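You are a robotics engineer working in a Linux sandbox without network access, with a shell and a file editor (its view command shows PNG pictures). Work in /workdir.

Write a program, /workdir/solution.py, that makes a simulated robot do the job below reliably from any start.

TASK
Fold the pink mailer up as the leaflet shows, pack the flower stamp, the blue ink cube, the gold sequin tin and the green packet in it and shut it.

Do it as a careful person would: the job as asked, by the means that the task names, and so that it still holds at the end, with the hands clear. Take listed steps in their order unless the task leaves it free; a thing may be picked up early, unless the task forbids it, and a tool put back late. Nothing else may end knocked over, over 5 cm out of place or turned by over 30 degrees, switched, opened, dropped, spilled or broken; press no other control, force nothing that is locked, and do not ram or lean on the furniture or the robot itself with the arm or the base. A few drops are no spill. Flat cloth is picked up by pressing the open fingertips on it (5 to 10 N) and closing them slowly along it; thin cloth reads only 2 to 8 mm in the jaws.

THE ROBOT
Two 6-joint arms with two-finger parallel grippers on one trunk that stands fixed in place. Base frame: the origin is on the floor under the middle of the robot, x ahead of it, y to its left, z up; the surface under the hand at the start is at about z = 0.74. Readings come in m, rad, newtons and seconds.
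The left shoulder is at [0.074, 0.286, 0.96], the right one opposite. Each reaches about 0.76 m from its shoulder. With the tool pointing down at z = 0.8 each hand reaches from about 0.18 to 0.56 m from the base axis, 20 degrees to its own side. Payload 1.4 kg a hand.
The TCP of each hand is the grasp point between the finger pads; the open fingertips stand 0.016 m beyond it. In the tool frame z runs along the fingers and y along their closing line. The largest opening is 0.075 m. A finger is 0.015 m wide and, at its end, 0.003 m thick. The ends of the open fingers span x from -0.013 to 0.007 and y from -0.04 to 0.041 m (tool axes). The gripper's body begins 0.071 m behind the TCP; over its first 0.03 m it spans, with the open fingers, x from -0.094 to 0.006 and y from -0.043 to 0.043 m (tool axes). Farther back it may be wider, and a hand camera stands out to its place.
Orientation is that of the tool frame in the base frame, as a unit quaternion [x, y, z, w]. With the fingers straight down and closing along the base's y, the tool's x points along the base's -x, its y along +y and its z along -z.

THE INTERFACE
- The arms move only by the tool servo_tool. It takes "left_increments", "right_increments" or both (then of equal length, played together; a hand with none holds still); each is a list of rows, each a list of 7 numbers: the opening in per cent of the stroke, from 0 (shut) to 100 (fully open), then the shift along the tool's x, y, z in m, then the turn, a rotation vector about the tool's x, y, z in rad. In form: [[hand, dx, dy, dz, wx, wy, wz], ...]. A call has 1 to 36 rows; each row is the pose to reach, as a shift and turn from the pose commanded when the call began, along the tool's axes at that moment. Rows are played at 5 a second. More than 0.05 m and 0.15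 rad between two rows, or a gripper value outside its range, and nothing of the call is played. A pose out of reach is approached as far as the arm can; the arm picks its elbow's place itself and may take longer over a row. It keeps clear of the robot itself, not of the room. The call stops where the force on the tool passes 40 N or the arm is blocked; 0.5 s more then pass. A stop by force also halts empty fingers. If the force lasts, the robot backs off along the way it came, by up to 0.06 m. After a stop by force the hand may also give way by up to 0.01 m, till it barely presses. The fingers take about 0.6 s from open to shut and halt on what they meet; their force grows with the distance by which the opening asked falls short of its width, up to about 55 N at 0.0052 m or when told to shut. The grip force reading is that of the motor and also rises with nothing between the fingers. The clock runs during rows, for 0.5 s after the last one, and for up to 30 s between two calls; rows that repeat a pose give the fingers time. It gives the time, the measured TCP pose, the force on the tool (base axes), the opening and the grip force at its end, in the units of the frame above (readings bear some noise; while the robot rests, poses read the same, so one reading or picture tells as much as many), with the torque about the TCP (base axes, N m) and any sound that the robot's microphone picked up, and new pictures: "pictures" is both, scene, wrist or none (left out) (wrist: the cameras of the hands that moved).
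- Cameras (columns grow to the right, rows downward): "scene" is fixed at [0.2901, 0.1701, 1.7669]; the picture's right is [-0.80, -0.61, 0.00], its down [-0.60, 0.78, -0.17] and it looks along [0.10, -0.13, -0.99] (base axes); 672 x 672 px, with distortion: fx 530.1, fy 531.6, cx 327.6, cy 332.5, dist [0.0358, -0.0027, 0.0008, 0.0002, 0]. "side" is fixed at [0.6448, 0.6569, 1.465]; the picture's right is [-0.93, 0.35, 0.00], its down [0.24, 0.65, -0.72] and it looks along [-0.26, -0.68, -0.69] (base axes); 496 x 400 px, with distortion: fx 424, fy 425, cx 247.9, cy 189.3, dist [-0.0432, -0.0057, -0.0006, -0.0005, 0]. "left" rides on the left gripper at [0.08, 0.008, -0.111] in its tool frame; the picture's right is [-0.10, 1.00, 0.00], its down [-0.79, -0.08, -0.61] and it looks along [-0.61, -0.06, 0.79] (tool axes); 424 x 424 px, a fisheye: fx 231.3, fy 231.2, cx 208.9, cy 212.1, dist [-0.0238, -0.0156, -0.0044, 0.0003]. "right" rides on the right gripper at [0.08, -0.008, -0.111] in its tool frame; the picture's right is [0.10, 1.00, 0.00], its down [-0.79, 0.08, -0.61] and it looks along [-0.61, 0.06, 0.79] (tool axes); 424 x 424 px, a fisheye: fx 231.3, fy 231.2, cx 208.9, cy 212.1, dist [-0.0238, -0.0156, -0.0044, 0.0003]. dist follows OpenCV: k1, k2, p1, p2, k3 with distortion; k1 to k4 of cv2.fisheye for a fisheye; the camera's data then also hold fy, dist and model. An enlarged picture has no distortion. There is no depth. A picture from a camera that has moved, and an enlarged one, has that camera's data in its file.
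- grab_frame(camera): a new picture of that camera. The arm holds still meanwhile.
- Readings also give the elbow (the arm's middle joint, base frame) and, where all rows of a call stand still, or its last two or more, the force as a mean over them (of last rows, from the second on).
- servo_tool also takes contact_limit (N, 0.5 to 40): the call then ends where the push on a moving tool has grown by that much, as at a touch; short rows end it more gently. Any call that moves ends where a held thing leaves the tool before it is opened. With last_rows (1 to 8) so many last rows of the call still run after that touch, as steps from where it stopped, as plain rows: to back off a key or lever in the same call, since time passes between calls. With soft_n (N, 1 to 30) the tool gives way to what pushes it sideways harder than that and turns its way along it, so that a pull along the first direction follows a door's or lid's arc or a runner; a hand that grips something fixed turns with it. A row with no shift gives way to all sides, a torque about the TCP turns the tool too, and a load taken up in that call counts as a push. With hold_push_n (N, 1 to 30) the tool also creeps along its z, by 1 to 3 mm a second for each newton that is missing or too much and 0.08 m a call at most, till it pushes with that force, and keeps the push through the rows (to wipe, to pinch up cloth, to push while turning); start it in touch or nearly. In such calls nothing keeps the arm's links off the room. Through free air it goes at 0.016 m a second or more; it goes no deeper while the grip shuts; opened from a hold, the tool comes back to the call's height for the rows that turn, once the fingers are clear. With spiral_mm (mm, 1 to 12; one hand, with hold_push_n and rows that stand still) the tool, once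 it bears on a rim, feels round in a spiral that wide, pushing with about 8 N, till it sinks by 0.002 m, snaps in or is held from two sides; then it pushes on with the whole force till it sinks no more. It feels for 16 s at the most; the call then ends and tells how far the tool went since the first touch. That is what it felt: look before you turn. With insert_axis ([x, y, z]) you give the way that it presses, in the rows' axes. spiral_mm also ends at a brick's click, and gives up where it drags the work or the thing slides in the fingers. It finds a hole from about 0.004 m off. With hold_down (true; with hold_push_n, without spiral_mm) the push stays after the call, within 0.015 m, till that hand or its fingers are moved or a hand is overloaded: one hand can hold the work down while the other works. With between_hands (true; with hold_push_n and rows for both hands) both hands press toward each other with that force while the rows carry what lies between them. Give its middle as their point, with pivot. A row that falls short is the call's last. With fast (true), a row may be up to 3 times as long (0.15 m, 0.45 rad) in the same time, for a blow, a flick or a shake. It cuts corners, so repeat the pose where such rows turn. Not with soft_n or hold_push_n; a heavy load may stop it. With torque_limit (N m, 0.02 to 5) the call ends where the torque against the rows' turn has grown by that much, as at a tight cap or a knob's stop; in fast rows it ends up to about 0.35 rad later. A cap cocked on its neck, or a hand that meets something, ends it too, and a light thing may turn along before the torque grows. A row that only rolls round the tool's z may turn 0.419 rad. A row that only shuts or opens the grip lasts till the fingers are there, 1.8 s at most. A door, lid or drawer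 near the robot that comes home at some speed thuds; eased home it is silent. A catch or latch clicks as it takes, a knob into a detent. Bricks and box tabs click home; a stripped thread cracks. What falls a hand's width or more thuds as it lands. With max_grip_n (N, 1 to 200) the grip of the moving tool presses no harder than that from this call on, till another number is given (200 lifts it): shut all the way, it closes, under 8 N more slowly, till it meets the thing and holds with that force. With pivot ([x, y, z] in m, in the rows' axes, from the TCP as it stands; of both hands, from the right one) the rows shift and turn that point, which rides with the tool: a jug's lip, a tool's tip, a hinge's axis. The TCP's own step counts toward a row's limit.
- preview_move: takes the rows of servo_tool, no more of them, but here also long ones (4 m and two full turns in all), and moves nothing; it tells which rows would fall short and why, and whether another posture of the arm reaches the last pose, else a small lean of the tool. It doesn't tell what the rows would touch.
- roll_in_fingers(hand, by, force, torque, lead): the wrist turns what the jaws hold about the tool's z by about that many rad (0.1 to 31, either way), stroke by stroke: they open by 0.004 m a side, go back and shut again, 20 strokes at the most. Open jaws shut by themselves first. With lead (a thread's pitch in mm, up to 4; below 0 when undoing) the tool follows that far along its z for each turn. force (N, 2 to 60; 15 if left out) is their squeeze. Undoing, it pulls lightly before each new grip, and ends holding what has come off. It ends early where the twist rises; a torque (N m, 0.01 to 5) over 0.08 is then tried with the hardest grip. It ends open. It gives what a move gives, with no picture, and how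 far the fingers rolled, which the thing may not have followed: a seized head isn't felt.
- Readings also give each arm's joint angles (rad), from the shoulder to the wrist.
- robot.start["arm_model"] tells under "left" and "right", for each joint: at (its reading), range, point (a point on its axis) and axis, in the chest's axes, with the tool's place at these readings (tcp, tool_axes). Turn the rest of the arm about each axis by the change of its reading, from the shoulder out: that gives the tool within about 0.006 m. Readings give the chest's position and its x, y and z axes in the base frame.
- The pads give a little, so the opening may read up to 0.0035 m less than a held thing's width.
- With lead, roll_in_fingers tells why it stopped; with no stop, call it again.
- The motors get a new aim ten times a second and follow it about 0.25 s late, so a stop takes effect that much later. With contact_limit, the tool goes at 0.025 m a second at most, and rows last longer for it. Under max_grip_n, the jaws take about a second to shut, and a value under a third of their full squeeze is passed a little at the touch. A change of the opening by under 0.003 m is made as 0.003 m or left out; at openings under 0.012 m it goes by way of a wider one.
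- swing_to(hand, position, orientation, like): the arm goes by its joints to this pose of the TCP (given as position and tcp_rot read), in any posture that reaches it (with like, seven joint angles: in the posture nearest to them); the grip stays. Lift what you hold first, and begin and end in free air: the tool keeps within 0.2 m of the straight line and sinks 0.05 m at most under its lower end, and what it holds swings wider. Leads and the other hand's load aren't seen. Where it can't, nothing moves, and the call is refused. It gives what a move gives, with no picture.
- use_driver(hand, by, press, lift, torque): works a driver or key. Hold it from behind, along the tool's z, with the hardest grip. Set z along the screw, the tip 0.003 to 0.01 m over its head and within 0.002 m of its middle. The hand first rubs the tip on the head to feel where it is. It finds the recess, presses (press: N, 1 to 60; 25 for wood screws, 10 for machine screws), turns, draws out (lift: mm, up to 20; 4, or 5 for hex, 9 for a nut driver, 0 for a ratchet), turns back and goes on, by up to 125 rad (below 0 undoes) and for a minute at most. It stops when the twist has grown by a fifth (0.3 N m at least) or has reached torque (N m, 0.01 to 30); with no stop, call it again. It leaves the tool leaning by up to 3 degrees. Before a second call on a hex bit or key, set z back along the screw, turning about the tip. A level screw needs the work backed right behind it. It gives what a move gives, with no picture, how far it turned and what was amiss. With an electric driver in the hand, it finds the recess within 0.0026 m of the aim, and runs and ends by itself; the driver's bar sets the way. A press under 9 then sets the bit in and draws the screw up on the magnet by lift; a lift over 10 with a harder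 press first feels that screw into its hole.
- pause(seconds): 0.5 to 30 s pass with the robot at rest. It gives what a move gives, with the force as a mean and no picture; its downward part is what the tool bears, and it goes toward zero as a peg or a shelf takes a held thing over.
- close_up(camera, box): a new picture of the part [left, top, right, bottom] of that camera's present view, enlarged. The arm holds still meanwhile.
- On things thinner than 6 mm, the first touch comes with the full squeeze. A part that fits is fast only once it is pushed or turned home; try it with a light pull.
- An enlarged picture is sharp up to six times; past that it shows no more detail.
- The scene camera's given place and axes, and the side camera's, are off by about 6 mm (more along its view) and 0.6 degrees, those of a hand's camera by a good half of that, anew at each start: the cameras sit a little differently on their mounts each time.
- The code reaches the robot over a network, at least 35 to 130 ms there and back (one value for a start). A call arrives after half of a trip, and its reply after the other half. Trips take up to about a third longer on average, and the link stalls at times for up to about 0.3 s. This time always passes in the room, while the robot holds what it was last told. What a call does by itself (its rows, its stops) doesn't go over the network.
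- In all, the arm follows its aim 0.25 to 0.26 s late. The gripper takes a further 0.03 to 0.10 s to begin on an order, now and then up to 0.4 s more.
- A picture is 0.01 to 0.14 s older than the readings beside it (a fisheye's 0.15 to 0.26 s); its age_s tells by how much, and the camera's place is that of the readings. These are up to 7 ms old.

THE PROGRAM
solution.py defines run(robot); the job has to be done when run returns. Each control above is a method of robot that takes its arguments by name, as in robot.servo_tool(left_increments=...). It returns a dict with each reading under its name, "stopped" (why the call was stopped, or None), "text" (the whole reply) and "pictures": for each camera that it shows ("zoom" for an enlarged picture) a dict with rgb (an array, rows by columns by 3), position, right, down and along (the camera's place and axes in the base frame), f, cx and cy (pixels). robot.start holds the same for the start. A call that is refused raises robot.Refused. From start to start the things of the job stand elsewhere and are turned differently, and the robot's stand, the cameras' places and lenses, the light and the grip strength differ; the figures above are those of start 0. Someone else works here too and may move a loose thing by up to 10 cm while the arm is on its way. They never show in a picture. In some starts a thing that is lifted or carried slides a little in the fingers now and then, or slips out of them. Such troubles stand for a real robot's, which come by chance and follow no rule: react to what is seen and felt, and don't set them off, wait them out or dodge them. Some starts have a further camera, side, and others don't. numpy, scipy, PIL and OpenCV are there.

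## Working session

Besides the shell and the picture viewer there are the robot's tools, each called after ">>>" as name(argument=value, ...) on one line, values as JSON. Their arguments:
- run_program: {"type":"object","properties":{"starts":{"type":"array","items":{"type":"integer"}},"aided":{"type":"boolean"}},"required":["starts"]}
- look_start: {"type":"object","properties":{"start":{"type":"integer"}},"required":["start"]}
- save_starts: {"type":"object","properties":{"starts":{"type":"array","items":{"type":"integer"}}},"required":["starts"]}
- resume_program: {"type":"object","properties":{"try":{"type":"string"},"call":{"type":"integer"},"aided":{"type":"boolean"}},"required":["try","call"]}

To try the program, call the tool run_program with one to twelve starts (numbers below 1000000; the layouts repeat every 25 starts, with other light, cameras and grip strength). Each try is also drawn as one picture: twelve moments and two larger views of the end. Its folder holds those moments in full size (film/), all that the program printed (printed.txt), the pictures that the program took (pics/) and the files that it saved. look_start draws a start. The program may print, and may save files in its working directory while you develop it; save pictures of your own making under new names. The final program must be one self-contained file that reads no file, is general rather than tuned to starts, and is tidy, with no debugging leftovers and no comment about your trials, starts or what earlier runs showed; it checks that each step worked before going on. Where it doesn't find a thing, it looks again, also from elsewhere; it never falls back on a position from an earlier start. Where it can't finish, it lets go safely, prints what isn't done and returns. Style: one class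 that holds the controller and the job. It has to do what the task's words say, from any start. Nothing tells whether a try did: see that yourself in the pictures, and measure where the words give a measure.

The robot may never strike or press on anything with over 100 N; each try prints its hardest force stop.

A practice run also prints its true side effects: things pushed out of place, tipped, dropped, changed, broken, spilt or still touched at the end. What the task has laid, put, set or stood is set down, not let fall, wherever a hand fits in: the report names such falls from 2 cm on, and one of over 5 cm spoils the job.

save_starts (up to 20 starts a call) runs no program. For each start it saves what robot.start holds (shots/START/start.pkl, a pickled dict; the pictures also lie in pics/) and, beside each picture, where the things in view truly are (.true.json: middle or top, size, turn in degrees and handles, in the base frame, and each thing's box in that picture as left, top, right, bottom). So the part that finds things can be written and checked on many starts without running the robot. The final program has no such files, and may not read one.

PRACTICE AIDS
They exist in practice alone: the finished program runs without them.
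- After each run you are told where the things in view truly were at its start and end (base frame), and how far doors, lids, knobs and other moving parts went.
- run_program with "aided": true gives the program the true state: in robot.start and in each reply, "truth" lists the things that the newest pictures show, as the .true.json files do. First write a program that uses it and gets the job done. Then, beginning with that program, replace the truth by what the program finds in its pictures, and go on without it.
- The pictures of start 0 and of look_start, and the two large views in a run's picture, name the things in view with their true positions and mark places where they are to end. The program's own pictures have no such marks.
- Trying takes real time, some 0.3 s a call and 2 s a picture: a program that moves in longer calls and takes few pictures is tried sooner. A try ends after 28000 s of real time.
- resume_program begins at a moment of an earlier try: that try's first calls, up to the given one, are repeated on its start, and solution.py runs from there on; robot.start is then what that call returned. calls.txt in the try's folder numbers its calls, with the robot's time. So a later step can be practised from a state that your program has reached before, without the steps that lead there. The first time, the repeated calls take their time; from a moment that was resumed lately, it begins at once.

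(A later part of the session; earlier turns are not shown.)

>>> resume_program(try="147_start9002", call=449, aided=true)

```text
start 9002: the program ran to its end; ended at 665 s after 2 calls; force stops 0; side effects: none; picture: runs/148_start9002/film.png
truly, at the start (base frame, m): pink mailer middle [0.369, 0.15, 0.741], turned -109.0 degrees; flower stamp middle [0.366, -0.232, 0.757], turned -55.0 degrees; pink mailer inside top [0.373, 0.149, 0.743], turned -109.0 degrees; blue ink cube middle [0.43, -0.197, 0.757], turned -69.0 degrees; gold sequin tin middle [0.495, -0.161, 0.757], turned -61.0 degrees; green packet middle [0.559, -0.126, 0.757], turned -57.0 degrees; pink mailer front wall middle [0.281, 0.18, 0.741], turned to 0.0 degrees (shut 90.0, open 0.0); pink mailer right front ear middle [0.243, 0.064, 0.741], turned to -0.0 degrees (shut 90.0, open 0.0); pink mailer right outer wall middle [0.327, 0.027, 0.741], turned to 0.0 degrees (shut 90.0, open 0.0); pink mailer right wall top middle [0.316, -0.006, 0.741], turned to 0.0 degrees (shut 90.0, open 0.0); pink mailer back wall middle [0.457, 0.12, 0.741], turned to -0.0 degrees (shut 90.0, open 0.0); pink mailer right inner wall middle [0.305, -0.038, 0.741], turned to 0.0 degrees (shut 90.0, open 0.0); pink mailer right back ear middle [0.416, 0.005, 0.741], turned to 0.0 degrees (shut 90.0, open 0.0); pink mailer left front ear middle [0.321, 0.296, 0.741], turned to -0.0 degrees (shut 90.0, open 0.0); pink mailer left outer wall middle [0.41, 0.273, 0.741], turned to 0.0 degrees (shut 90.0, open 0.0); swap goods board middle [0.462, -0.179, 0.744], turned -61.0 degrees
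truly, at the end (base frame, m): pink mailer middle [0.417, 0.071, 0.741], turned -85.0 degrees; flower stamp middle [0.45, 0.109, 0.751], turned -84.0 degrees; pink mailer inside top [0.421, 0.072, 0.743], turned -85.0 degrees; blue ink cube middle [0.462, 0.044, 0.751], turned -86.0 degrees; gold sequin tin middle [0.395, 0.103, 0.751], turned -75.0 degrees; green packet middle [0.396, 0.037, 0.751], turned -83.0 degrees; pink mailer right wall top middle [0.426, -0.023, 0.805], turned to 88.5 degrees (shut 90.0, open 0.0); pink mailer right inner wall middle [0.426, -0.02, 0.774], turned to 90.9 degrees (shut 90.0, open 0.0); pink mailer front wall middle [0.356, 0.065, 0.773], turned to 90.1 degrees (shut 90.0, open 0.0); pink mailer right outer wall middle [0.426, -0.027, 0.773], turned to 89.6 degrees (shut 90.0, open 0.0); pink mailer right front ear middle [0.392, -0.027, 0.772], turned to 89.5 degrees (shut 90.0, open 0.0); pink mailer right back ear middle [0.46, -0.02, 0.772], turned to 89.5 degrees (shut 90.0, open 0.0); pink mailer back wall middle [0.478, 0.077, 0.773], turned to 89.5 degrees (shut 90.0, open 0.0); pink mailer lid middle [0.509, 0.08, 0.856], turned to -30.3 degrees (shut 90.0, open 0.0); pink mailer right lid wing middle [0.521, -0.03, 0.857], turned to -1.5 degrees (shut 90.0, open 0.0); pink mailer left wall top middle [0.408, 0.166, 0.804], turned to 90.9 degrees (shut 90.0, open 0.0)
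truly, parts that move: pink mailer front wall turns from 90 (shut) to 0 (open) degrees: 0 at the start, 0 to 157.9 on the way, 90.1 at the end; pink mailer right front ear turns from 90 (shut) to 0 (open) degrees: -0 at the start, -68.5 to 153.9 on the way, 89.5 at the end; pink mailer right outer wall turns from 90 (shut) to 0 (open) degrees: 0 at the start, -15.1 to 90.4 on the way, 89.6 at the end; pink mailer right wall top turns from 90 (shut) to 0 (open) degrees: 0 at the start, -0.2 to 98.2 on the way, 88.5 at the end; pink mailer back wall turns from 90 (shut) to 0 (open) degrees: -0 at the start, -0.1 to 92.2 on the way, 89.5 at the end; pink mailer right inner wall turns from 90 (shut) to 0 (open) degrees: 0 at the start, 0 to 112.5 on the way, 90.9 at the end; pink mailer right back ear turns from 90 (shut) to 0 (open) degrees: 0 at the start, -70 to 147.7 on the way, 89.5 at the end; pink mailer left front ear turns from 90 (shut) to 0 (open) degrees: -0 at the start, -68.5 to 156 on the way, 89.5 at the end
stopped in row 13 (right hand): the held thing left the tool; the commanded pose is now the measured one
t: 663.4
left_position: [0.3938, 0.275, 0.8842]
left_tcp_rot: [0.635, 0.734, -0.155, 0.185]
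left_contact_force: [-0.5, -0.1, 0.2]
left_torque: [-0.01, -0.01, 0.01]
left_finger_gap: 0.0747
left_grasp_force: 0.1
left_joint angles: [-0.04, 0.255, 0.0, 1.92, 0.902, 1.087, -1.45]
left_elbow: [0.1469, 0.3039, 1.215]
right_position: [0.4078, 0.05, 0.856]
right_tcp_rot: [-0.08, 0.984, 0.019, 0.16]
right_contact_force: [1.6, 0.6, -0.1]
right_torque: [0.04, -0.01, -0.03]
right_finger_gap: 0.0366
right_grasp_force: 0.1
right_joint angles: [0.799, 0.829, 0.0, 1.14, 0.904, 1.751, 0.613]
right_elbow: [0.21, -0.1462, 1.1381]
right joints allow a turn about the tool's z of: [1.396, -2.793]
chest position: [0.0001, -0.0001, 0.9599]
chest axes: [[1.0, 0.0, 0.0], [0.0, 1.0, 0.0], [0.0, 0.0, 1.0]]
heard: thud
stopped in row 13 (right hand): the held thing left the tool; the commanded pose is now the measured one
[('flower stamp', None), ('blue ink cube', None), ('gold sequin tin', None), ('green packet', None)]
t: 665.0
left_position: [0.394, 0.2752, 0.8841]
left_tcp_rot: [0.635, 0.734, -0.155, 0.185]
left_contact_force: [-0.5, -0.3, -0.6]
left_mean force: [-0.76, -0.28, -0.07]
left_torque: [-0.04, 0.03, 0.01]
left_finger_gap: 0.0747
left_grasp_force: 0.0
left_joint angles: [-0.042, 0.257, 0.0, 1.92, 0.902, 1.087, -1.45]
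left_elbow: [0.1469, 0.3039, 1.215]
right_position: [0.4078, 0.0497, 0.8561]
right_tcp_rot: [-0.08, 0.984, 0.019, 0.159]
right_contact_force: [1.4, 2.3, -0.2]
right_mean force: [-0.25, 0.12, -0.04]
right_torque: [-0.02, 0.04, -0.03]
right_finger_gap: 0.0136
right_grasp_force: 0.1
right_joint angles: [0.798, 0.829, 0.0, 1.14, 0.904, 1.751, 0.611]
right_elbow: [0.2099, -0.1459, 1.1388]
chest position: [0.0001, -0.0001, 0.9599]
chest axes: [[1.0, 0.0, 0.0], [0.0, 1.0, 0.0], [0.0, 0.0, 1.0]]
```

```bash
cd /workdir && cp /tmp/solution_147.py solution.py && cmp solution.py runs/147_start9002/solution.py && echo restored
```

```text
restored
```

>>> run_program(starts=[9000,9003,9005,9007,9008,9010,9011,9014,9016,9018,9021,9024])

```text
start 9000: the program ran to its end; ended at 840 s after 561 calls; force stops 0; side effects: none; picture: runs/149_start9000/film.png
truly, at the start (base frame, m): pink mailer middle [0.308, 0.145, 0.741], turned -109.0 degrees; flower stamp middle [0.435, -0.31, 0.757], turned 41.0 degrees; pink mailer inside top [0.312, 0.144, 0.743], turned -109.0 degrees; blue ink cube middle [0.393, -0.25, 0.757], turned 27.0 degrees; gold sequin tin middle [0.35, -0.189, 0.757], turned 35.0 degrees; green packet middle [0.308, -0.13, 0.757], turned 39.0 degrees; pink mailer right outer wall middle [0.265, 0.023, 0.741], turned to 0.0 degrees (shut 90.0, open 0.0); pink mailer right wall top middle [0.254, -0.01, 0.741], turned to 0.0 degrees (shut 90.0, open 0.0); swap goods board middle [0.372, -0.22, 0.744], turned 35.0 degrees; pink mailer right front ear middle [0.181, 0.06, 0.741], turned to -0.0 degrees (shut 90.0, open 0.0); pink mailer right inner wall middle [0.242, -0.043, 0.741], turned to 0.0 degrees (shut 90.0, open 0.0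); pink mailer right back ear middle [0.354, -0.001, 0.741], turned to 0.0 degrees (shut 90.0, open 0.0); pink mailer front wall middle [0.22, 0.176, 0.741], turned to 0.0 degrees (shut 90.0, open 0.0); pink mailer back wall middle [0.396, 0.115, 0.741], turned to -0.0 degrees (shut 90.0, open 0.0); pink mailer right lid wing middle [0.447, -0.02, 0.741], turned to 0.0 degrees (shut 90.0, open 0.0); pink mailer lid middle [0.482, 0.084, 0.741], turned to -0.0 degrees (shut 90.0, open 0.0)
truly, at the end (base frame, m): pink mailer middle [0.417, 0.073, 0.741], turned -82.0 degrees; flower stamp middle [0.444, 0.109, 0.751], turned 8.0 degrees; pink mailer inside top [0.421, 0.073, 0.743], turned -82.0 degrees; blue ink cube middle [0.462, 0.043, 0.751], turned 7.0 degrees; gold sequin tin middle [0.395, 0.102, 0.751], turned 21.0 degrees; pink mailer right wall top middle [0.43, -0.022, 0.805], turned to 87.4 degrees (shut 90.0, open 0.0); pink mailer left wall top middle [0.405, 0.167, 0.805], turned to 90.1 degrees (shut 90.0, open 0.0); pink mailer right outer wall middle [0.43, -0.025, 0.773], turned to 89.6 degrees (shut 90.0, open 0.0); pink mailer right lid wing middle [0.429, -0.014, 0.779], turned to 89.2 degrees (shut 90.0, open 0.0); pink mailer right inner wall middle [0.429, -0.018, 0.774], turned to 91.9 degrees (shut 90.0, open 0.0); pink mailer left outer wall middle [0.404, 0.17, 0.773], turned to 89.6 degrees (shut 90.0, open 0.0); pink mailer left lid wing middle [0.406, 0.159, 0.779], turned to 89.8 degrees (shut 90.0, open 0.0); pink mailer left inner wall middle [0.405, 0.163, 0.773], turned to 89.2 degrees (shut 90.0, open 0.0); pink mailer left front ear middle [0.371, 0.162, 0.772], turned to 89.5 degrees (shut 90.0, open 0.0); pink mailer right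 back ear middle [0.463, -0.017, 0.771], turned to 89.5 degrees (shut 90.0, open 0.0); pink mailer left back ear middle [0.438, 0.171, 0.771], turned to 89.6 degrees (shut 90.0, open 0.0)
truly, parts that move: pink mailer right outer wall turns from 90 (shut) to 0 (open) degrees: 0 at the start, -15 to 90.4 on the way, 89.6 at the end; pink mailer right wall top turns from 90 (shut) to 0 (open) degrees: 0 at the start, -0.3 to 98.2 on the way, 87.4 at the end; pink mailer right front ear turns from 90 (shut) to 0 (open) degrees: -0 at the start, -63.6 to 154.6 on the way, 89.5 at the end; pink mailer right inner wall turns from 90 (shut) to 0 (open) degrees: 0 at the start, 0 to 110.3 on the way, 91.9 at the end; pink mailer right back ear turns from 90 (shut) to 0 (open) degrees: 0 at the start, -69.9 to 146.9 on the way, 89.5 at the end; pink mailer front wall turns from 90 (shut) to 0 (open) degrees: 0 at the start, 0 to 156.5 on the way, 89.5 at the end; pink mailer back wall turns from 90 (shut) to 0 (open) degrees: -0 at the start, -0.1 to 92.2 on the way, 91.1 at the end; pink mailer right lid wing turns from 90 (shut) to 0 (open) degrees: 0 at the start, 0 to 153.2 on the way, 89.2 at the end
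The mailer is folded, packed and shut.

start 9003: the program ran to its end; ended at 861 s after 569 calls; force stops 0; side effects: none; picture: runs/149_start9003/film.png
truly, at the start (base frame, m): pink mailer middle [0.431, 0.226, 0.741], turned -117.0 degrees; flower stamp middle [0.371, -0.163, 0.757], turned -94.0 degrees; pink mailer inside top [0.434, 0.224, 0.743], turned -117.0 degrees; blue ink cube middle [0.442, -0.176, 0.757], turned -108.0 degrees; gold sequin tin middle [0.515, -0.19, 0.757], turned -100.0 degrees; green packet middle [0.587, -0.203, 0.757], turned -96.0 degrees; pink mailer right front ear middle [0.293, 0.159, 0.741], turned to -0.0 degrees (shut 90.0, open 0.0); pink mailer right wall top middle [0.355, 0.079, 0.741], turned to 0.0 degrees (shut 90.0, open 0.0); pink mailer right outer wall middle [0.371, 0.11, 0.741], turned to 0.0 degrees (shut 90.0, open 0.0); pink mailer right inner wall middle [0.34, 0.049, 0.741], turned to 0.0 degrees (shut 90.0, open 0.0); swap goods board middle [0.479, -0.183, 0.744], turned -100.0 degrees; pink mailer right back ear middle [0.456, 0.075, 0.741], turned to 0.0 degrees (shut 90.0, open 0.0); pink mailer front wall middle [0.348, 0.268, 0.741], turned to 0.0 degrees (shut 90.0, open 0.0); pink mailer back wall middle [0.514, 0.183, 0.741], turned to -0.0 degrees (shut 90.0, open 0.0); pink mailer right lid wing middle [0.545, 0.043, 0.741], turned to 0.0 degrees (shut 90.0, open 0.0); pink mailer left front ear middle [0.405, 0.377, 0.741], turned to -0.0 degrees (shut 90.0, open 0.0)
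truly, at the end (base frame, m): pink mailer middle [0.436, 0.067, 0.741], turned -81.0 degrees; flower stamp middle [0.466, 0.108, 0.751], turned -79.0 degrees; pink mailer inside top [0.44, 0.068, 0.743], turned -81.0 degrees; blue ink cube middle [0.478, 0.039, 0.751], turned -81.0 degrees; gold sequin tin middle [0.406, 0.098, 0.751], turned -103.0 degrees; green packet middle [0.421, 0.028, 0.751], turned -79.0 degrees; pink mailer left wall top middle [0.422, 0.161, 0.805], turned to 90.2 degrees (shut 90.0, open 0.0); pink mailer left outer wall middle [0.422, 0.165, 0.773], turned to 89.6 degrees (shut 90.0, open 0.0); pink mailer left front ear middle [0.388, 0.156, 0.772], turned to 89.5 degrees (shut 90.0, open 0.0); pink mailer right wall top middle [0.45, -0.027, 0.805], turned to 88.3 degrees (shut 90.0, open 0.0); pink mailer left inner wall middle [0.423, 0.157, 0.773], turned to 89.1 degrees (shut 90.0, open 0.0); pink mailer left lid wing middle [0.424, 0.152, 0.779], turned to 91.9 degrees (shut 90.0, open 0.0); pink mailer left back ear middle [0.455, 0.166, 0.771], turned to 89.6 degrees (shut 90.0, open 0.0); swap goods board middle [0.479, -0.183, 0.744], turned -100.0 degrees; pink mailer right outer wall middle [0.451, -0.03, 0.773], turned to 89.6 degrees (shut 90.0, open 0.0); pink mailer right front ear middle [0.417, -0.032, 0.772], turned to 89.5 degrees (shut 90.0, open 0.0)
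truly, parts that move: pink mailer right front ear turns from 90 (shut) to 0 (open) degrees: -0 at the start, -69 to 152.2 on the way, 89.5 at the end; pink mailer right wall top turns from 90 (shut) to 0 (open) degrees: 0 at the start, -0.3 to 98 on the way, 88.3 at the end; pink mailer right outer wall turns from 90 (shut) to 0 (open) degrees: 0 at the start, -16.4 to 90.4 on the way, 89.6 at the end; pink mailer right inner wall turns from 90 (shut) to 0 (open) degrees: 0 at the start, 0 to 109.1 on the way, 91.1 at the end; pink mailer right back ear turns from 90 (shut) to 0 (open) degrees: 0 at the start, -64.7 to 147.4 on the way, 89.5 at the end; pink mailer front wall turns from 90 (shut) to 0 (open) degrees: 0 at the start, -0.2 to 158.1 on the way, 89.7 at the end; pink mailer back wall turns from 90 (shut) to 0 (open) degrees: -0 at the start, -0.1 to 92.2 on the way, 89.4 at the end; pink mailer right lid wing turns from 90 (shut) to 0 (open) degrees: 0 at the start, 0 to 153.3 on the way, 89.3 at the end
The mailer is folded, packed and shut.

start 9005: the program ran to its end; ended at 858 s after 573 calls; force stops 0; side effects: none; picture: runs/149_start9005/film.png
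truly, at the start (base frame, m): pink mailer middle [0.323, 0.194, 0.741], turned -99.0 degrees; flower stamp middle [0.503, -0.335, 0.757], turned 8.0 degrees; pink mailer inside top [0.327, 0.194, 0.743], turned -99.0 degrees; blue ink cube middle [0.502, -0.262, 0.757], turned -6.0 degrees; gold sequin tin middle [0.5, -0.188, 0.757], turned 2.0 degrees; green packet middle [0.498, -0.115, 0.757], turned 6.0 degrees; pink mailer right outer wall middle [0.302, 0.066, 0.741], turned to 0.0 degrees (shut 90.0, open 0.0); pink mailer right wall top middle [0.296, 0.032, 0.741], turned to 0.0 degrees (shut 90.0, open 0.0); pink mailer right back ear middle [0.394, 0.059, 0.741], turned to 0.0 degrees (shut 90.0, open 0.0); pink mailer right inner wall middle [0.291, -0.002, 0.741], turned to 0.0 degrees (shut 90.0, open 0.0); pink mailer right front ear middle [0.213, 0.088, 0.741], turned to -0.0 degrees (shut 90.0, open 0.0); pink mailer back wall middle [0.415, 0.179, 0.741], turned to -0.0 degrees (shut 90.0, open 0.0); pink mailer front wall middle [0.231, 0.209, 0.741], turned to 0.0 degrees (shut 90.0, open 0.0); swap goods board middle [0.501, -0.225, 0.744], turned 2.0 degrees; pink mailer right lid wing middle [0.488, 0.055, 0.741], turned to 0.0 degrees (shut 90.0, open 0.0); pink mailer lid middle [0.505, 0.165, 0.741], turned to -0.0 degrees (shut 90.0, open 0.0)
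truly, at the end (base frame, m): pink mailer middle [0.442, 0.055, 0.741], turned -80.0 degrees; flower stamp middle [0.469, 0.095, 0.751], turned 10.0 degrees; pink mailer inside top [0.446, 0.056, 0.743], turned -80.0 degrees; blue ink cube middle [0.489, 0.027, 0.751], turned 8.0 degrees; gold sequin tin middle [0.41, 0.083, 0.751], turned -30.0 degrees; green packet middle [0.423, 0.015, 0.751], turned -80.0 degrees; pink mailer right wall top middle [0.459, -0.038, 0.805], turned to 87.4 degrees (shut 90.0, open 0.0); pink mailer left wall top middle [0.425, 0.149, 0.804], turned to 90.9 degrees (shut 90.0, open 0.0); pink mailer right front ear middle [0.425, -0.044, 0.772], turned to 89.5 degrees (shut 90.0, open 0.0); pink mailer right outer wall middle [0.459, -0.042, 0.773], turned to 89.6 degrees (shut 90.0, open 0.0); pink mailer right inner wall middle [0.458, -0.035, 0.774], turned to 91.9 degrees (shut 90.0, open 0.0); pink mailer right lid wing middle [0.458, -0.03, 0.779], turned to 91.2 degrees (shut 90.0, open 0.0); pink mailer left outer wall middle [0.424, 0.152, 0.773], turned to 89.6 degrees (shut 90.0, open 0.0); pink mailer left lid wing middle [0.427, 0.141, 0.779], turned to 89.5 degrees (shut 90.0, open 0.0); pink mailer left inner wall middle [0.425, 0.145, 0.773], turned to 88.5 degrees (shut 90.0, open 0.0); pink mailer left front ear middle [0.391, 0.143, 0.772], turned to 89.5 degrees (shut 90.0, open 0.0)
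truly, parts that move: pink mailer right outer wall turns from 90 (shut) to 0 (open) degrees: 0 at the start, -16.9 to 90.4 on the way, 89.6 at the end; pink mailer right wall top turns from 90 (shut) to 0 (open) degrees: 0 at the start, -0.3 to 98.2 on the way, 87.4 at the end; pink mailer right back ear turns from 90 (shut) to 0 (open) degrees: 0 at the start, -70.6 to 147.6 on the way, 89.5 at the end; pink mailer right inner wall turns from 90 (shut) to 0 (open) degrees: 0 at the start, 0 to 111 on the way, 91.9 at the end; pink mailer right front ear turns from 90 (shut) to 0 (open) degrees: -0 at the start, -66.3 to 152.6 on the way, 89.5 at the end; pink mailer back wall turns from 90 (shut) to 0 (open) degrees: -0 at the start, -0.1 to 92.2 on the way, 91 at the end; pink mailer front wall turns from 90 (shut) to 0 (open) degrees: 0 at the start, 0 to 157.3 on the way, 89.5 at the end; pink mailer right lid wing turns from 90 (shut) to 0 (open) degrees: 0 at the start, 0 to 156.5 on the way, 91.2 at the end
Trouble with shutting the lid: a pose was out of reach.
The mailer is folded, packed and shut.

start 9007: the program ran to its end; ended at 826 s after 539 calls; force stops 0; side effects: none; picture: runs/149_start9007/film.png
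truly, at the start (base frame, m): pink mailer middle [0.342, 0.081, 0.741], turned -82.0 degrees; flower stamp middle [0.481, -0.457, 0.757], turned 6.0 degrees; pink mailer inside top [0.345, 0.082, 0.743], turned -82.0 degrees; blue ink cube middle [0.48, -0.384, 0.757], turned -8.0 degrees; gold sequin tin middle [0.48, -0.31, 0.757], turned 0.0 degrees; green packet middle [0.479, -0.237, 0.757], turned 4.0 degrees; pink mailer front wall middle [0.25, 0.068, 0.741], turned to 0.0 degrees (shut 90.0, open 0.0); pink mailer right front ear middle [0.269, -0.053, 0.741], turned to -0.0 degrees (shut 90.0, open 0.0); pink mailer right outer wall middle [0.36, -0.047, 0.741], turned to 0.0 degrees (shut 90.0, open 0.0); pink mailer right wall top middle [0.365, -0.082, 0.741], turned to 0.0 degrees (shut 90.0, open 0.0); pink mailer right inner wall middle [0.37, -0.116, 0.741], turned to 0.0 degrees (shut 90.0, open 0.0); pink mailer left front ear middle [0.233, 0.189, 0.741], turned to -0.0 degrees (shut 90.0, open 0.0); pink mailer back wall middle [0.434, 0.095, 0.741], turned to -0.0 degrees (shut 90.0, open 0.0); pink mailer right back ear middle [0.45, -0.027, 0.741], turned to 0.0 degrees (shut 90.0, open 0.0); pink mailer left outer wall middle [0.323, 0.21, 0.741], turned to 0.0 degrees (shut 90.0, open 0.0); swap goods board middle [0.48, -0.347, 0.744], turned 0.0 degrees
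truly, at the end (base frame, m): pink mailer middle [0.411, 0.069, 0.741], turned -83.0 degrees; pink mailer inside top [0.415, 0.069, 0.743], turned -83.0 degrees; gold sequin tin middle [0.381, 0.097, 0.751], turned 7.0 degrees; green packet middle [0.395, 0.031, 0.751], turned 7.0 degrees; pink mailer right wall top middle [0.422, -0.026, 0.805], turned to 88.8 degrees (shut 90.0, open 0.0); pink mailer left wall top middle [0.399, 0.163, 0.804], turned to 90.5 degrees (shut 90.0, open 0.0); pink mailer right outer wall middle [0.422, -0.029, 0.773], turned to 89.6 degrees (shut 90.0, open 0.0); pink mailer right front ear middle [0.388, -0.03, 0.772], turned to 89.5 degrees (shut 90.0, open 0.0); pink mailer right lid wing middle [0.422, -0.018, 0.779], turned to 89.1 degrees (shut 90.0, open 0.0); pink mailer right inner wall middle [0.422, -0.022, 0.774], turned to 90.5 degrees (shut 90.0, open 0.0); pink mailer left outer wall middle [0.399, 0.166, 0.773], turned to 89.6 degrees (shut 90.0, open 0.0); pink mailer left lid wing middle [0.401, 0.155, 0.779], turned to 89.7 degrees (shut 90.0, open 0.0); pink mailer right back ear middle [0.455, -0.022, 0.771], turned to 89.5 degrees (shut 90.0, open 0.0); pink mailer left inner wall middle [0.4, 0.159, 0.773], turned to 88.8 degrees (shut 90.0, open 0.0); pink mailer left front ear middle [0.365, 0.159, 0.772], turned to 89.5 degrees (shut 90.0, open 0.0); pink mailer left back ear middle [0.433, 0.167, 0.771], turned to 89.6 degrees (shut 90.0, open 0.0)
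truly, parts that move: pink mailer front wall turns from 90 (shut) to 0 (open) degrees: 0 at the start, 0 to 156.3 on the way, 89.5 at the end; pink mailer right front ear turns from 90 (shut) to 0 (open) degrees: -0 at the start, -63.2 to 153.7 on the way, 89.5 at the end; pink mailer right outer wall turns from 90 (shut) to 0 (open) degrees: 0 at the start, -10.1 to 90.4 on the way, 89.6 at the end; pink mailer right wall top turns from 90 (shut) to 0 (open) degrees: 0 at the start, -0.3 to 98.2 on the way, 88.8 at the end; pink mailer right inner wall turns from 90 (shut) to 0 (open) degrees: 0 at the start, 0 to 110.2 on the way, 90.5 at the end; pink mailer left front ear turns from 90 (shut) to 0 (open) degrees: -0 at the start, -63.2 to 157.3 on the way, 89.5 at the end; pink mailer back wall turns from 90 (shut) to 0 (open) degrees: -0 at the start, -0.1 to 92.2 on the way, 91.1 at the end; pink mailer right back ear turns from 90 (shut) to 0 (open) degrees: 0 at the start, -58.6 to 147.5 on the way, 89.5 at the end
The mailer is folded, packed and shut.

start 9008: the program ran to its end; ended at 825 s after 531 calls; force stops 0; side effects: none; picture: runs/149_start9008/film.png
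truly, at the start (base frame, m): pink mailer middle [0.396, 0.203, 0.741], turned -73.0 degrees; flower stamp middle [0.613, -0.247, 0.757], turned 75.0 degrees; pink mailer inside top [0.4, 0.204, 0.743], turned -73.0 degrees; blue ink cube middle [0.545, -0.22, 0.757], turned 61.0 degrees; gold sequin tin middle [0.476, -0.193, 0.757], turned 69.0 degrees; green packet middle [0.408, -0.166, 0.757], turned 73.0 degrees; pink mailer front wall middle [0.308, 0.175, 0.741], turned to 0.0 degrees (shut 90.0, open 0.0); pink mailer right front ear middle [0.345, 0.059, 0.741], turned to -0.0 degrees (shut 90.0, open 0.0); pink mailer right outer wall middle [0.435, 0.079, 0.741], turned to 0.0 degrees (shut 90.0, open 0.0); pink mailer left front ear middle [0.272, 0.292, 0.741], turned to -0.0 degrees (shut 90.0, open 0.0); pink mailer right wall top middle [0.446, 0.045, 0.741], turned to 0.0 degrees (shut 90.0, open 0.0); pink mailer right inner wall middle [0.456, 0.013, 0.741], turned to 0.0 degrees (shut 90.0, open 0.0); swap goods board middle [0.51, -0.206, 0.744], turned 69.0 degrees; pink mailer left outer wall middle [0.358, 0.327, 0.741], turned to 0.0 degrees (shut 90.0, open 0.0); pink mailer right back ear middle [0.521, 0.113, 0.741], turned to 0.0 degrees (shut 90.0, open 0.0); pink mailer back wall middle [0.485, 0.23, 0.741], turned to -0.0 degrees (shut 90.0, open 0.0)
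truly, at the end (base frame, m): pink mailer middle [0.418, 0.074, 0.741], turned -83.0 degrees; flower stamp middle [0.451, 0.115, 0.751], turned 97.0 degrees; pink mailer inside top [0.422, 0.075, 0.743], turned -83.0 degrees; blue ink cube middle [0.461, 0.049, 0.751], turned 98.0 degrees; gold sequin tin middle [0.392, 0.105, 0.751], turned 66.0 degrees; green packet middle [0.402, 0.037, 0.751], turned 96.0 degrees; pink mailer right wall top middle [0.431, -0.02, 0.805], turned to 88.0 degrees (shut 90.0, open 0.0); pink mailer left wall top middle [0.406, 0.168, 0.804], turned to 91.8 degrees (shut 90.0, open 0.0); pink mailer right outer wall middle [0.431, -0.024, 0.773], turned to 89.6 degrees (shut 90.0, open 0.0); pink mailer left outer wall middle [0.405, 0.172, 0.773], turned to 89.6 degrees (shut 90.0, open 0.0); pink mailer right front ear middle [0.397, -0.025, 0.772], turned to 89.5 degrees (shut 90.0, open 0.0); pink mailer right lid wing middle [0.43, -0.013, 0.779], turned to 89.1 degrees (shut 90.0, open 0.0); pink mailer right inner wall middle [0.43, -0.017, 0.774], turned to 91.3 degrees (shut 90.0, open 0.0); pink mailer left lid wing middle [0.408, 0.16, 0.779], turned to 90.6 degrees (shut 90.0, open 0.0); pink mailer left inner wall middle [0.406, 0.165, 0.773], turned to 87.5 degrees (shut 90.0, open 0.0); pink mailer left front ear middle [0.372, 0.164, 0.772], turned to 89.5 degrees (shut 90.0, open 0.0)
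truly, parts that move: pink mailer front wall turns from 90 (shut) to 0 (open) degrees: 0 at the start, 0 to 156.3 on the way, 89.7 at the end; pink mailer right front ear turns from 90 (shut) to 0 (open) degrees: -0 at the start, -63.2 to 154.6 on the way, 89.5 at the end; pink mailer right outer wall turns from 90 (shut) to 0 (open) degrees: 0 at the start, -16.3 to 90.4 on the way, 89.6 at the end; pink mailer left front ear turns from 90 (shut) to 0 (open) degrees: -0 at the start, -63.2 to 158.6 on the way, 89.5 at the end; pink mailer right wall top turns from 90 (shut) to 0 (open) degrees: 0 at the start, -0.4 to 99.5 on the way, 88 at the end; pink mailer right inner wall turns from 90 (shut) to 0 (open) degrees: 0 at the start, 0 to 110 on the way, 91.3 at the end; pink mailer left outer wall turns from 90 (shut) to 0 (open) degrees: 0 at the start, 0 to 90.4 on the way, 89.6 at the end; pink mailer right back ear turns from 90 (shut) to 0 (open) degrees: 0 at the start, -69.4 to 145.7 on the way, 89.6 at the end
The mailer is folded, packed and shut.

start 9010: the program ran to its end; ended at 871 s after 546 calls; force stops 0; side effects: none; picture: runs/149_start9010/film.png
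truly, at the start (base frame, m): pink mailer middle [0.414, 0.229, 0.741], turned -67.0 degrees; flower stamp middle [0.561, -0.329, 0.757], turned 5.0 degrees; pink mailer inside top [0.418, 0.23, 0.743], turned -67.0 degrees; blue ink cube middle [0.563, -0.256, 0.757], turned -9.0 degrees; gold sequin tin middle [0.564, -0.182, 0.757], turned -1.0 degrees; green packet middle [0.566, -0.109, 0.757], turned 3.0 degrees; pink mailer right front ear middle [0.377, 0.081, 0.741], turned to -0.0 degrees (shut 90.0, open 0.0); pink mailer front wall middle [0.329, 0.193, 0.741], turned to 0.0 degrees (shut 90.0, open 0.0); pink mailer right outer wall middle [0.465, 0.109, 0.741], turned to 0.0 degrees (shut 90.0, open 0.0); pink mailer right wall top middle [0.478, 0.077, 0.741], turned to 0.0 degrees (shut 90.0, open 0.0); pink mailer right inner wall middle [0.492, 0.045, 0.741], turned to 0.0 degrees (shut 90.0, open 0.0); pink mailer left front ear middle [0.282, 0.306, 0.741], turned to -0.0 degrees (shut 90.0, open 0.0); swap goods board middle [0.563, -0.219, 0.744], turned -1.0 degrees; pink mailer right back ear middle [0.546, 0.152, 0.741], turned to 0.0 degrees (shut 90.0, open 0.0); pink mailer back wall middle [0.5, 0.265, 0.741], turned to -0.0 degrees (shut 90.0, open 0.0); pink mailer left outer wall middle [0.364, 0.349, 0.741], turned to 0.0 degrees (shut 90.0, open 0.0)
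truly, at the end (base frame, m): pink mailer middle [0.42, 0.068, 0.741], turned -82.0 degrees; flower stamp middle [0.45, 0.108, 0.751], turned 8.0 degrees; pink mailer inside top [0.424, 0.069, 0.743], turned -82.0 degrees; blue ink cube middle [0.464, 0.04, 0.751], turned 8.0 degrees; gold sequin tin middle [0.391, 0.098, 0.751], turned -35.0 degrees; green packet middle [0.405, 0.03, 0.751], turned 7.0 degrees; pink mailer right wall top middle [0.433, -0.026, 0.805], turned to 88.4 degrees (shut 90.0, open 0.0); pink mailer left wall top middle [0.407, 0.163, 0.804], turned to 90.7 degrees (shut 90.0, open 0.0); pink mailer right outer wall middle [0.434, -0.029, 0.773], turned to 89.6 degrees (shut 90.0, open 0.0); pink mailer right front ear middle [0.4, -0.031, 0.772], turned to 89.5 degrees (shut 90.0, open 0.0); pink mailer left outer wall middle [0.407, 0.166, 0.773], turned to 89.6 degrees (shut 90.0, open 0.0); pink mailer right lid wing middle [0.433, -0.018, 0.779], turned to 89.5 degrees (shut 90.0, open 0.0); pink mailer right inner wall middle [0.433, -0.022, 0.774], turned to 90.9 degrees (shut 90.0, open 0.0); pink mailer left lid wing middle [0.409, 0.155, 0.779], turned to 89.4 degrees (shut 90.0, open 0.0); pink mailer left inner wall middle [0.408, 0.159, 0.773], turned to 88.7 degrees (shut 90.0, open 0.0); pink mailer left back ear middle [0.441, 0.167, 0.771], turned to 89.6 degrees (shut 90.0, open 0.0)
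truly, parts that move: pink mailer right front ear turns from 90 (shut) to 0 (open) degrees: -0 at the start, -66.2 to 153.8 on the way, 89.5 at the end; pink mailer front wall turns from 90 (shut) to 0 (open) degrees: 0 at the start, 0 to 157.3 on the way, 89.6 at the end; pink mailer right outer wall turns from 90 (shut) to 0 (open) degrees: 0 at the start, -12.6 to 90.4 on the way, 89.6 at the end; pink mailer right wall top turns from 90 (shut) to 0 (open) degrees: 0 at the start, -0.2 to 98.2 on the way, 88.4 at the end; pink mailer right inner wall turns from 90 (shut) to 0 (open) degrees: 0 at the start, 0 to 110.1 on the way, 90.9 at the end; pink mailer left front ear turns from 90 (shut) to 0 (open) degrees: -0 at the start, -66.2 to 155.4 on the way, 89.5 at the end; pink mailer right back ear turns from 90 (shut) to 0 (open) degrees: 0 at the start, -71.9 to 146.4 on the way, 89.6 at the end; pink mailer back wall turns from 90 (shut) to 0 (open) degrees: -0 at the start, -0.1 to 92.2 on the way, 91 at the end
The mailer is folded, packed and shut.

start 9011: the program ran to its end; ended at 888 s after 560 calls; force stops 0; side effects: none; picture: runs/149_start9011/film.png
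truly, at the start (base frame, m): pink mailer middle [0.331, 0.162, 0.741], turned -76.0 degrees; flower stamp middle [0.663, 0.039, 0.757], turned 169.0 degrees; pink mailer inside top [0.335, 0.163, 0.743], turned -76.0 degrees; blue ink cube middle [0.641, -0.031, 0.757], turned 155.0 degrees; gold sequin tin middle [0.62, -0.102, 0.757], turned 163.0 degrees; green packet middle [0.598, -0.171, 0.757], turned 167.0 degrees; pink mailer front wall middle [0.241, 0.139, 0.741], turned to 0.0 degrees (shut 90.0, open 0.0); pink mailer right outer wall middle [0.364, 0.036, 0.741], turned to 0.0 degrees (shut 90.0, open 0.0); pink mailer right front ear middle [0.273, 0.021, 0.741], turned to -0.0 degrees (shut 90.0, open 0.0); pink mailer right inner wall middle [0.381, -0.031, 0.741], turned to 0.0 degrees (shut 90.0, open 0.0); pink mailer right wall top middle [0.372, 0.003, 0.741], turned to 0.0 degrees (shut 90.0, open 0.0); pink mailer back wall middle [0.421, 0.186, 0.741], turned to -0.0 degrees (shut 90.0, open 0.0); pink mailer right back ear middle [0.45, 0.067, 0.741], turned to 0.0 degrees (shut 90.0, open 0.0); pink mailer left front ear middle [0.212, 0.258, 0.741], turned to -0.0 degrees (shut 90.0, open 0.0); pink mailer left outer wall middle [0.299, 0.288, 0.741], turned to 0.0 degrees (shut 90.0, open 0.0); pink mailer left back ear middle [0.389, 0.304, 0.741], turned to 0.0 degrees (shut 90.0, open 0.0)
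truly, at the end (base frame, m): pink mailer middle [0.411, 0.071, 0.741], turned -81.0 degrees; flower stamp middle [0.437, 0.112, 0.751], turned -171.0 degrees; pink mailer inside top [0.415, 0.072, 0.743], turned -81.0 degrees; blue ink cube middle [0.45, 0.042, 0.751], turned 97.0 degrees; gold sequin tin middle [0.377, 0.099, 0.751], turned 142.0 degrees; green packet middle [0.394, 0.033, 0.751], turned -172.0 degrees; pink mailer right wall top middle [0.426, -0.023, 0.805], turned to 89.2 degrees (shut 90.0, open 0.0); pink mailer left wall top middle [0.397, 0.166, 0.805], turned to 90.4 degrees (shut 90.0, open 0.0); pink mailer right outer wall middle [0.426, -0.026, 0.773], turned to 89.6 degrees (shut 90.0, open 0.0); pink mailer right front ear middle [0.392, -0.028, 0.772], turned to 89.5 degrees (shut 90.0, open 0.0); pink mailer right lid wing middle [0.425, -0.015, 0.779], turned to 89.1 degrees (shut 90.0, open 0.0); pink mailer left outer wall middle [0.397, 0.169, 0.773], turned to 89.6 degrees (shut 90.0, open 0.0); pink mailer right inner wall middle [0.425, -0.019, 0.774], turned to 90.1 degrees (shut 90.0, open 0.0); pink mailer left lid wing middle [0.399, 0.158, 0.779], turned to 89.5 degrees (shut 90.0, open 0.0); pink mailer left inner wall middle [0.398, 0.162, 0.773], turned to 89.0 degrees (shut 90.0, open 0.0); pink mailer left back ear middle [0.43, 0.171, 0.771], turned to 89.6 degrees (shut 90.0, open 0.0)
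truly, parts that move: pink mailer front wall turns from 90 (shut) to 0 (open) degrees: 0 at the start, 0 to 155.8 on the way, 89.6 at the end; pink mailer right outer wall turns from 90 (shut) to 0 (open) degrees: 0 at the start, -14.1 to 90.4 on the way, 89.6 at the end; pink mailer right front ear turns from 90 (shut) to 0 (open) degrees: -0 at the start, -61.6 to 154.4 on the way, 89.5 at the end; pink mailer right inner wall turns from 90 (shut) to 0 (open) degrees: 0 at the start, 0 to 109.6 on the way, 90.1 at the end; pink mailer right wall top turns from 90 (shut) to 0 (open) degrees: 0 at the start, -0.3 to 98.2 on the way, 89.2 at the end; pink mailer back wall turns from 90 (shut) to 0 (open) degrees: -0 at the start, -0.1 to 92.2 on the way, 89.3 at the end; pink mailer right back ear turns from 90 (shut) to 0 (open) degrees: 0 at the start, -68.6 to 145.5 on the way, 89.6 at the end; pink mailer left front ear turns from 90 (shut) to 0 (open) degrees: -0 at the start, -61.6 to 157 on the way, 89.5 at the end
The mailer is folded, packed and shut.

start 9014: the program ran to its end; ended at 872 s after 557 calls; force stops 0; side effects: none; picture: runs/149_start9014/film.png
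truly, at the start (base frame, m): pink mailer middle [0.345, 0.228, 0.741], turned -73.0 degrees; flower stamp middle [0.564, -0.272, 0.757], turned 82.0 degrees; pink mailer inside top [0.349, 0.229, 0.743], turned -73.0 degrees; blue ink cube middle [0.493, -0.255, 0.757], turned 68.0 degrees; gold sequin tin middle [0.421, -0.237, 0.757], turned 76.0 degrees; green packet middle [0.35, -0.22, 0.757], turned 80.0 degrees; pink mailer right front ear middle [0.294, 0.084, 0.741], turned to -0.0 degrees (shut 90.0, open 0.0); pink mailer right outer wall middle [0.383, 0.104, 0.741], turned to 0.0 degrees (shut 90.0, open 0.0); pink mailer right wall top middle [0.394, 0.07, 0.741], turned to 0.0 degrees (shut 90.0, open 0.0); pink mailer right inner wall middle [0.404, 0.038, 0.741], turned to 0.0 degrees (shut 90.0, open 0.0); pink mailer front wall middle [0.257, 0.201, 0.741], turned to 0.0 degrees (shut 90.0, open 0.0); pink mailer right back ear middle [0.469, 0.138, 0.741], turned to 0.0 degrees (shut 90.0, open 0.0); pink mailer back wall middle [0.435, 0.255, 0.741], turned to -0.0 degrees (shut 90.0, open 0.0); swap goods board middle [0.457, -0.246, 0.744], turned 76.0 degrees; pink mailer right lid wing middle [0.555, 0.177, 0.741], turned to 0.0 degrees (shut 90.0, open 0.0); pink mailer left front ear middle [0.222, 0.318, 0.741], turned to -0.0 degrees (shut 90.0, open 0.0)
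truly, at the end (base frame, m): pink mailer middle [0.428, 0.062, 0.741], turned -83.0 degrees; pink mailer inside top [0.432, 0.063, 0.743], turned -83.0 degrees; gold sequin tin middle [0.406, 0.092, 0.751], turned 73.0 degrees; green packet middle [0.412, 0.024, 0.751], turned 97.0 degrees; pink mailer left wall top middle [0.417, 0.157, 0.804], turned to 90.9 degrees (shut 90.0, open 0.0); pink mailer left outer wall middle [0.417, 0.16, 0.773], turned to 89.6 degrees (shut 90.0, open 0.0); pink mailer right wall top middle [0.44, -0.032, 0.805], turned to 86.5 degrees (shut 90.0, open 0.0); pink mailer left lid wing middle [0.419, 0.149, 0.779], turned to 89.7 degrees (shut 90.0, open 0.0); pink mailer left inner wall middle [0.417, 0.153, 0.773], turned to 88.4 degrees (shut 90.0, open 0.0); pink mailer left front ear middle [0.383, 0.153, 0.772], turned to 89.5 degrees (shut 90.0, open 0.0); pink mailer left back ear middle [0.45, 0.161, 0.771], turned to 89.6 degrees (shut 90.0, open 0.0); pink mailer right outer wall middle [0.44, -0.036, 0.773], turned to 89.6 degrees (shut 90.0, open 0.0); pink mailer right front ear middle [0.406, -0.036, 0.772], turned to 89.5 degrees (shut 90.0, open 0.0); pink mailer right lid wing middle [0.439, -0.024, 0.779], turned to 89.6 degrees (shut 90.0, open 0.0); pink mailer right inner wall middle [0.439, -0.028, 0.774], turned to 92.8 degrees (shut 90.0, open 0.0); swap goods board middle [0.457, -0.246, 0.744], turned 76.0 degrees
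truly, parts that move: pink mailer right front ear turns from 90 (shut) to 0 (open) degrees: -0 at the start, -65.6 to 155.3 on the way, 89.5 at the end; pink mailer right outer wall turns from 90 (shut) to 0 (open) degrees: 0 at the start, -14.6 to 90.4 on the way, 89.6 at the end; pink mailer right wall top turns from 90 (shut) to 0 (open) degrees: 0 at the start, -0.3 to 98.2 on the way, 86.5 at the end; pink mailer right inner wall turns from 90 (shut) to 0 (open) degrees: 0 at the start, 0 to 110.6 on the way, 92.8 at the end; pink mailer front wall turns from 90 (shut) to 0 (open) degrees: 0 at the start, 0 to 157.1 on the way, 89.4 at the end; pink mailer right back ear turns from 90 (shut) to 0 (open) degrees: 0 at the start, -68.9 to 147.3 on the way, 89.5 at the end; pink mailer back wall turns from 90 (shut) to 0 (open) degrees: -0 at the start, -0.1 to 92.2 on the way, 89.2 at the end; pink mailer right lid wing turns from 90 (shut) to 0 (open) degrees: 0 at the start, -1.4 to 153.6 on the way, 89.6 at the end
The mailer is folded, packed and shut.

start 9016: the program ran to its end; ended at 912 s after 592 calls; force stops 0; side effects: none; picture: runs/149_start9016/film.png
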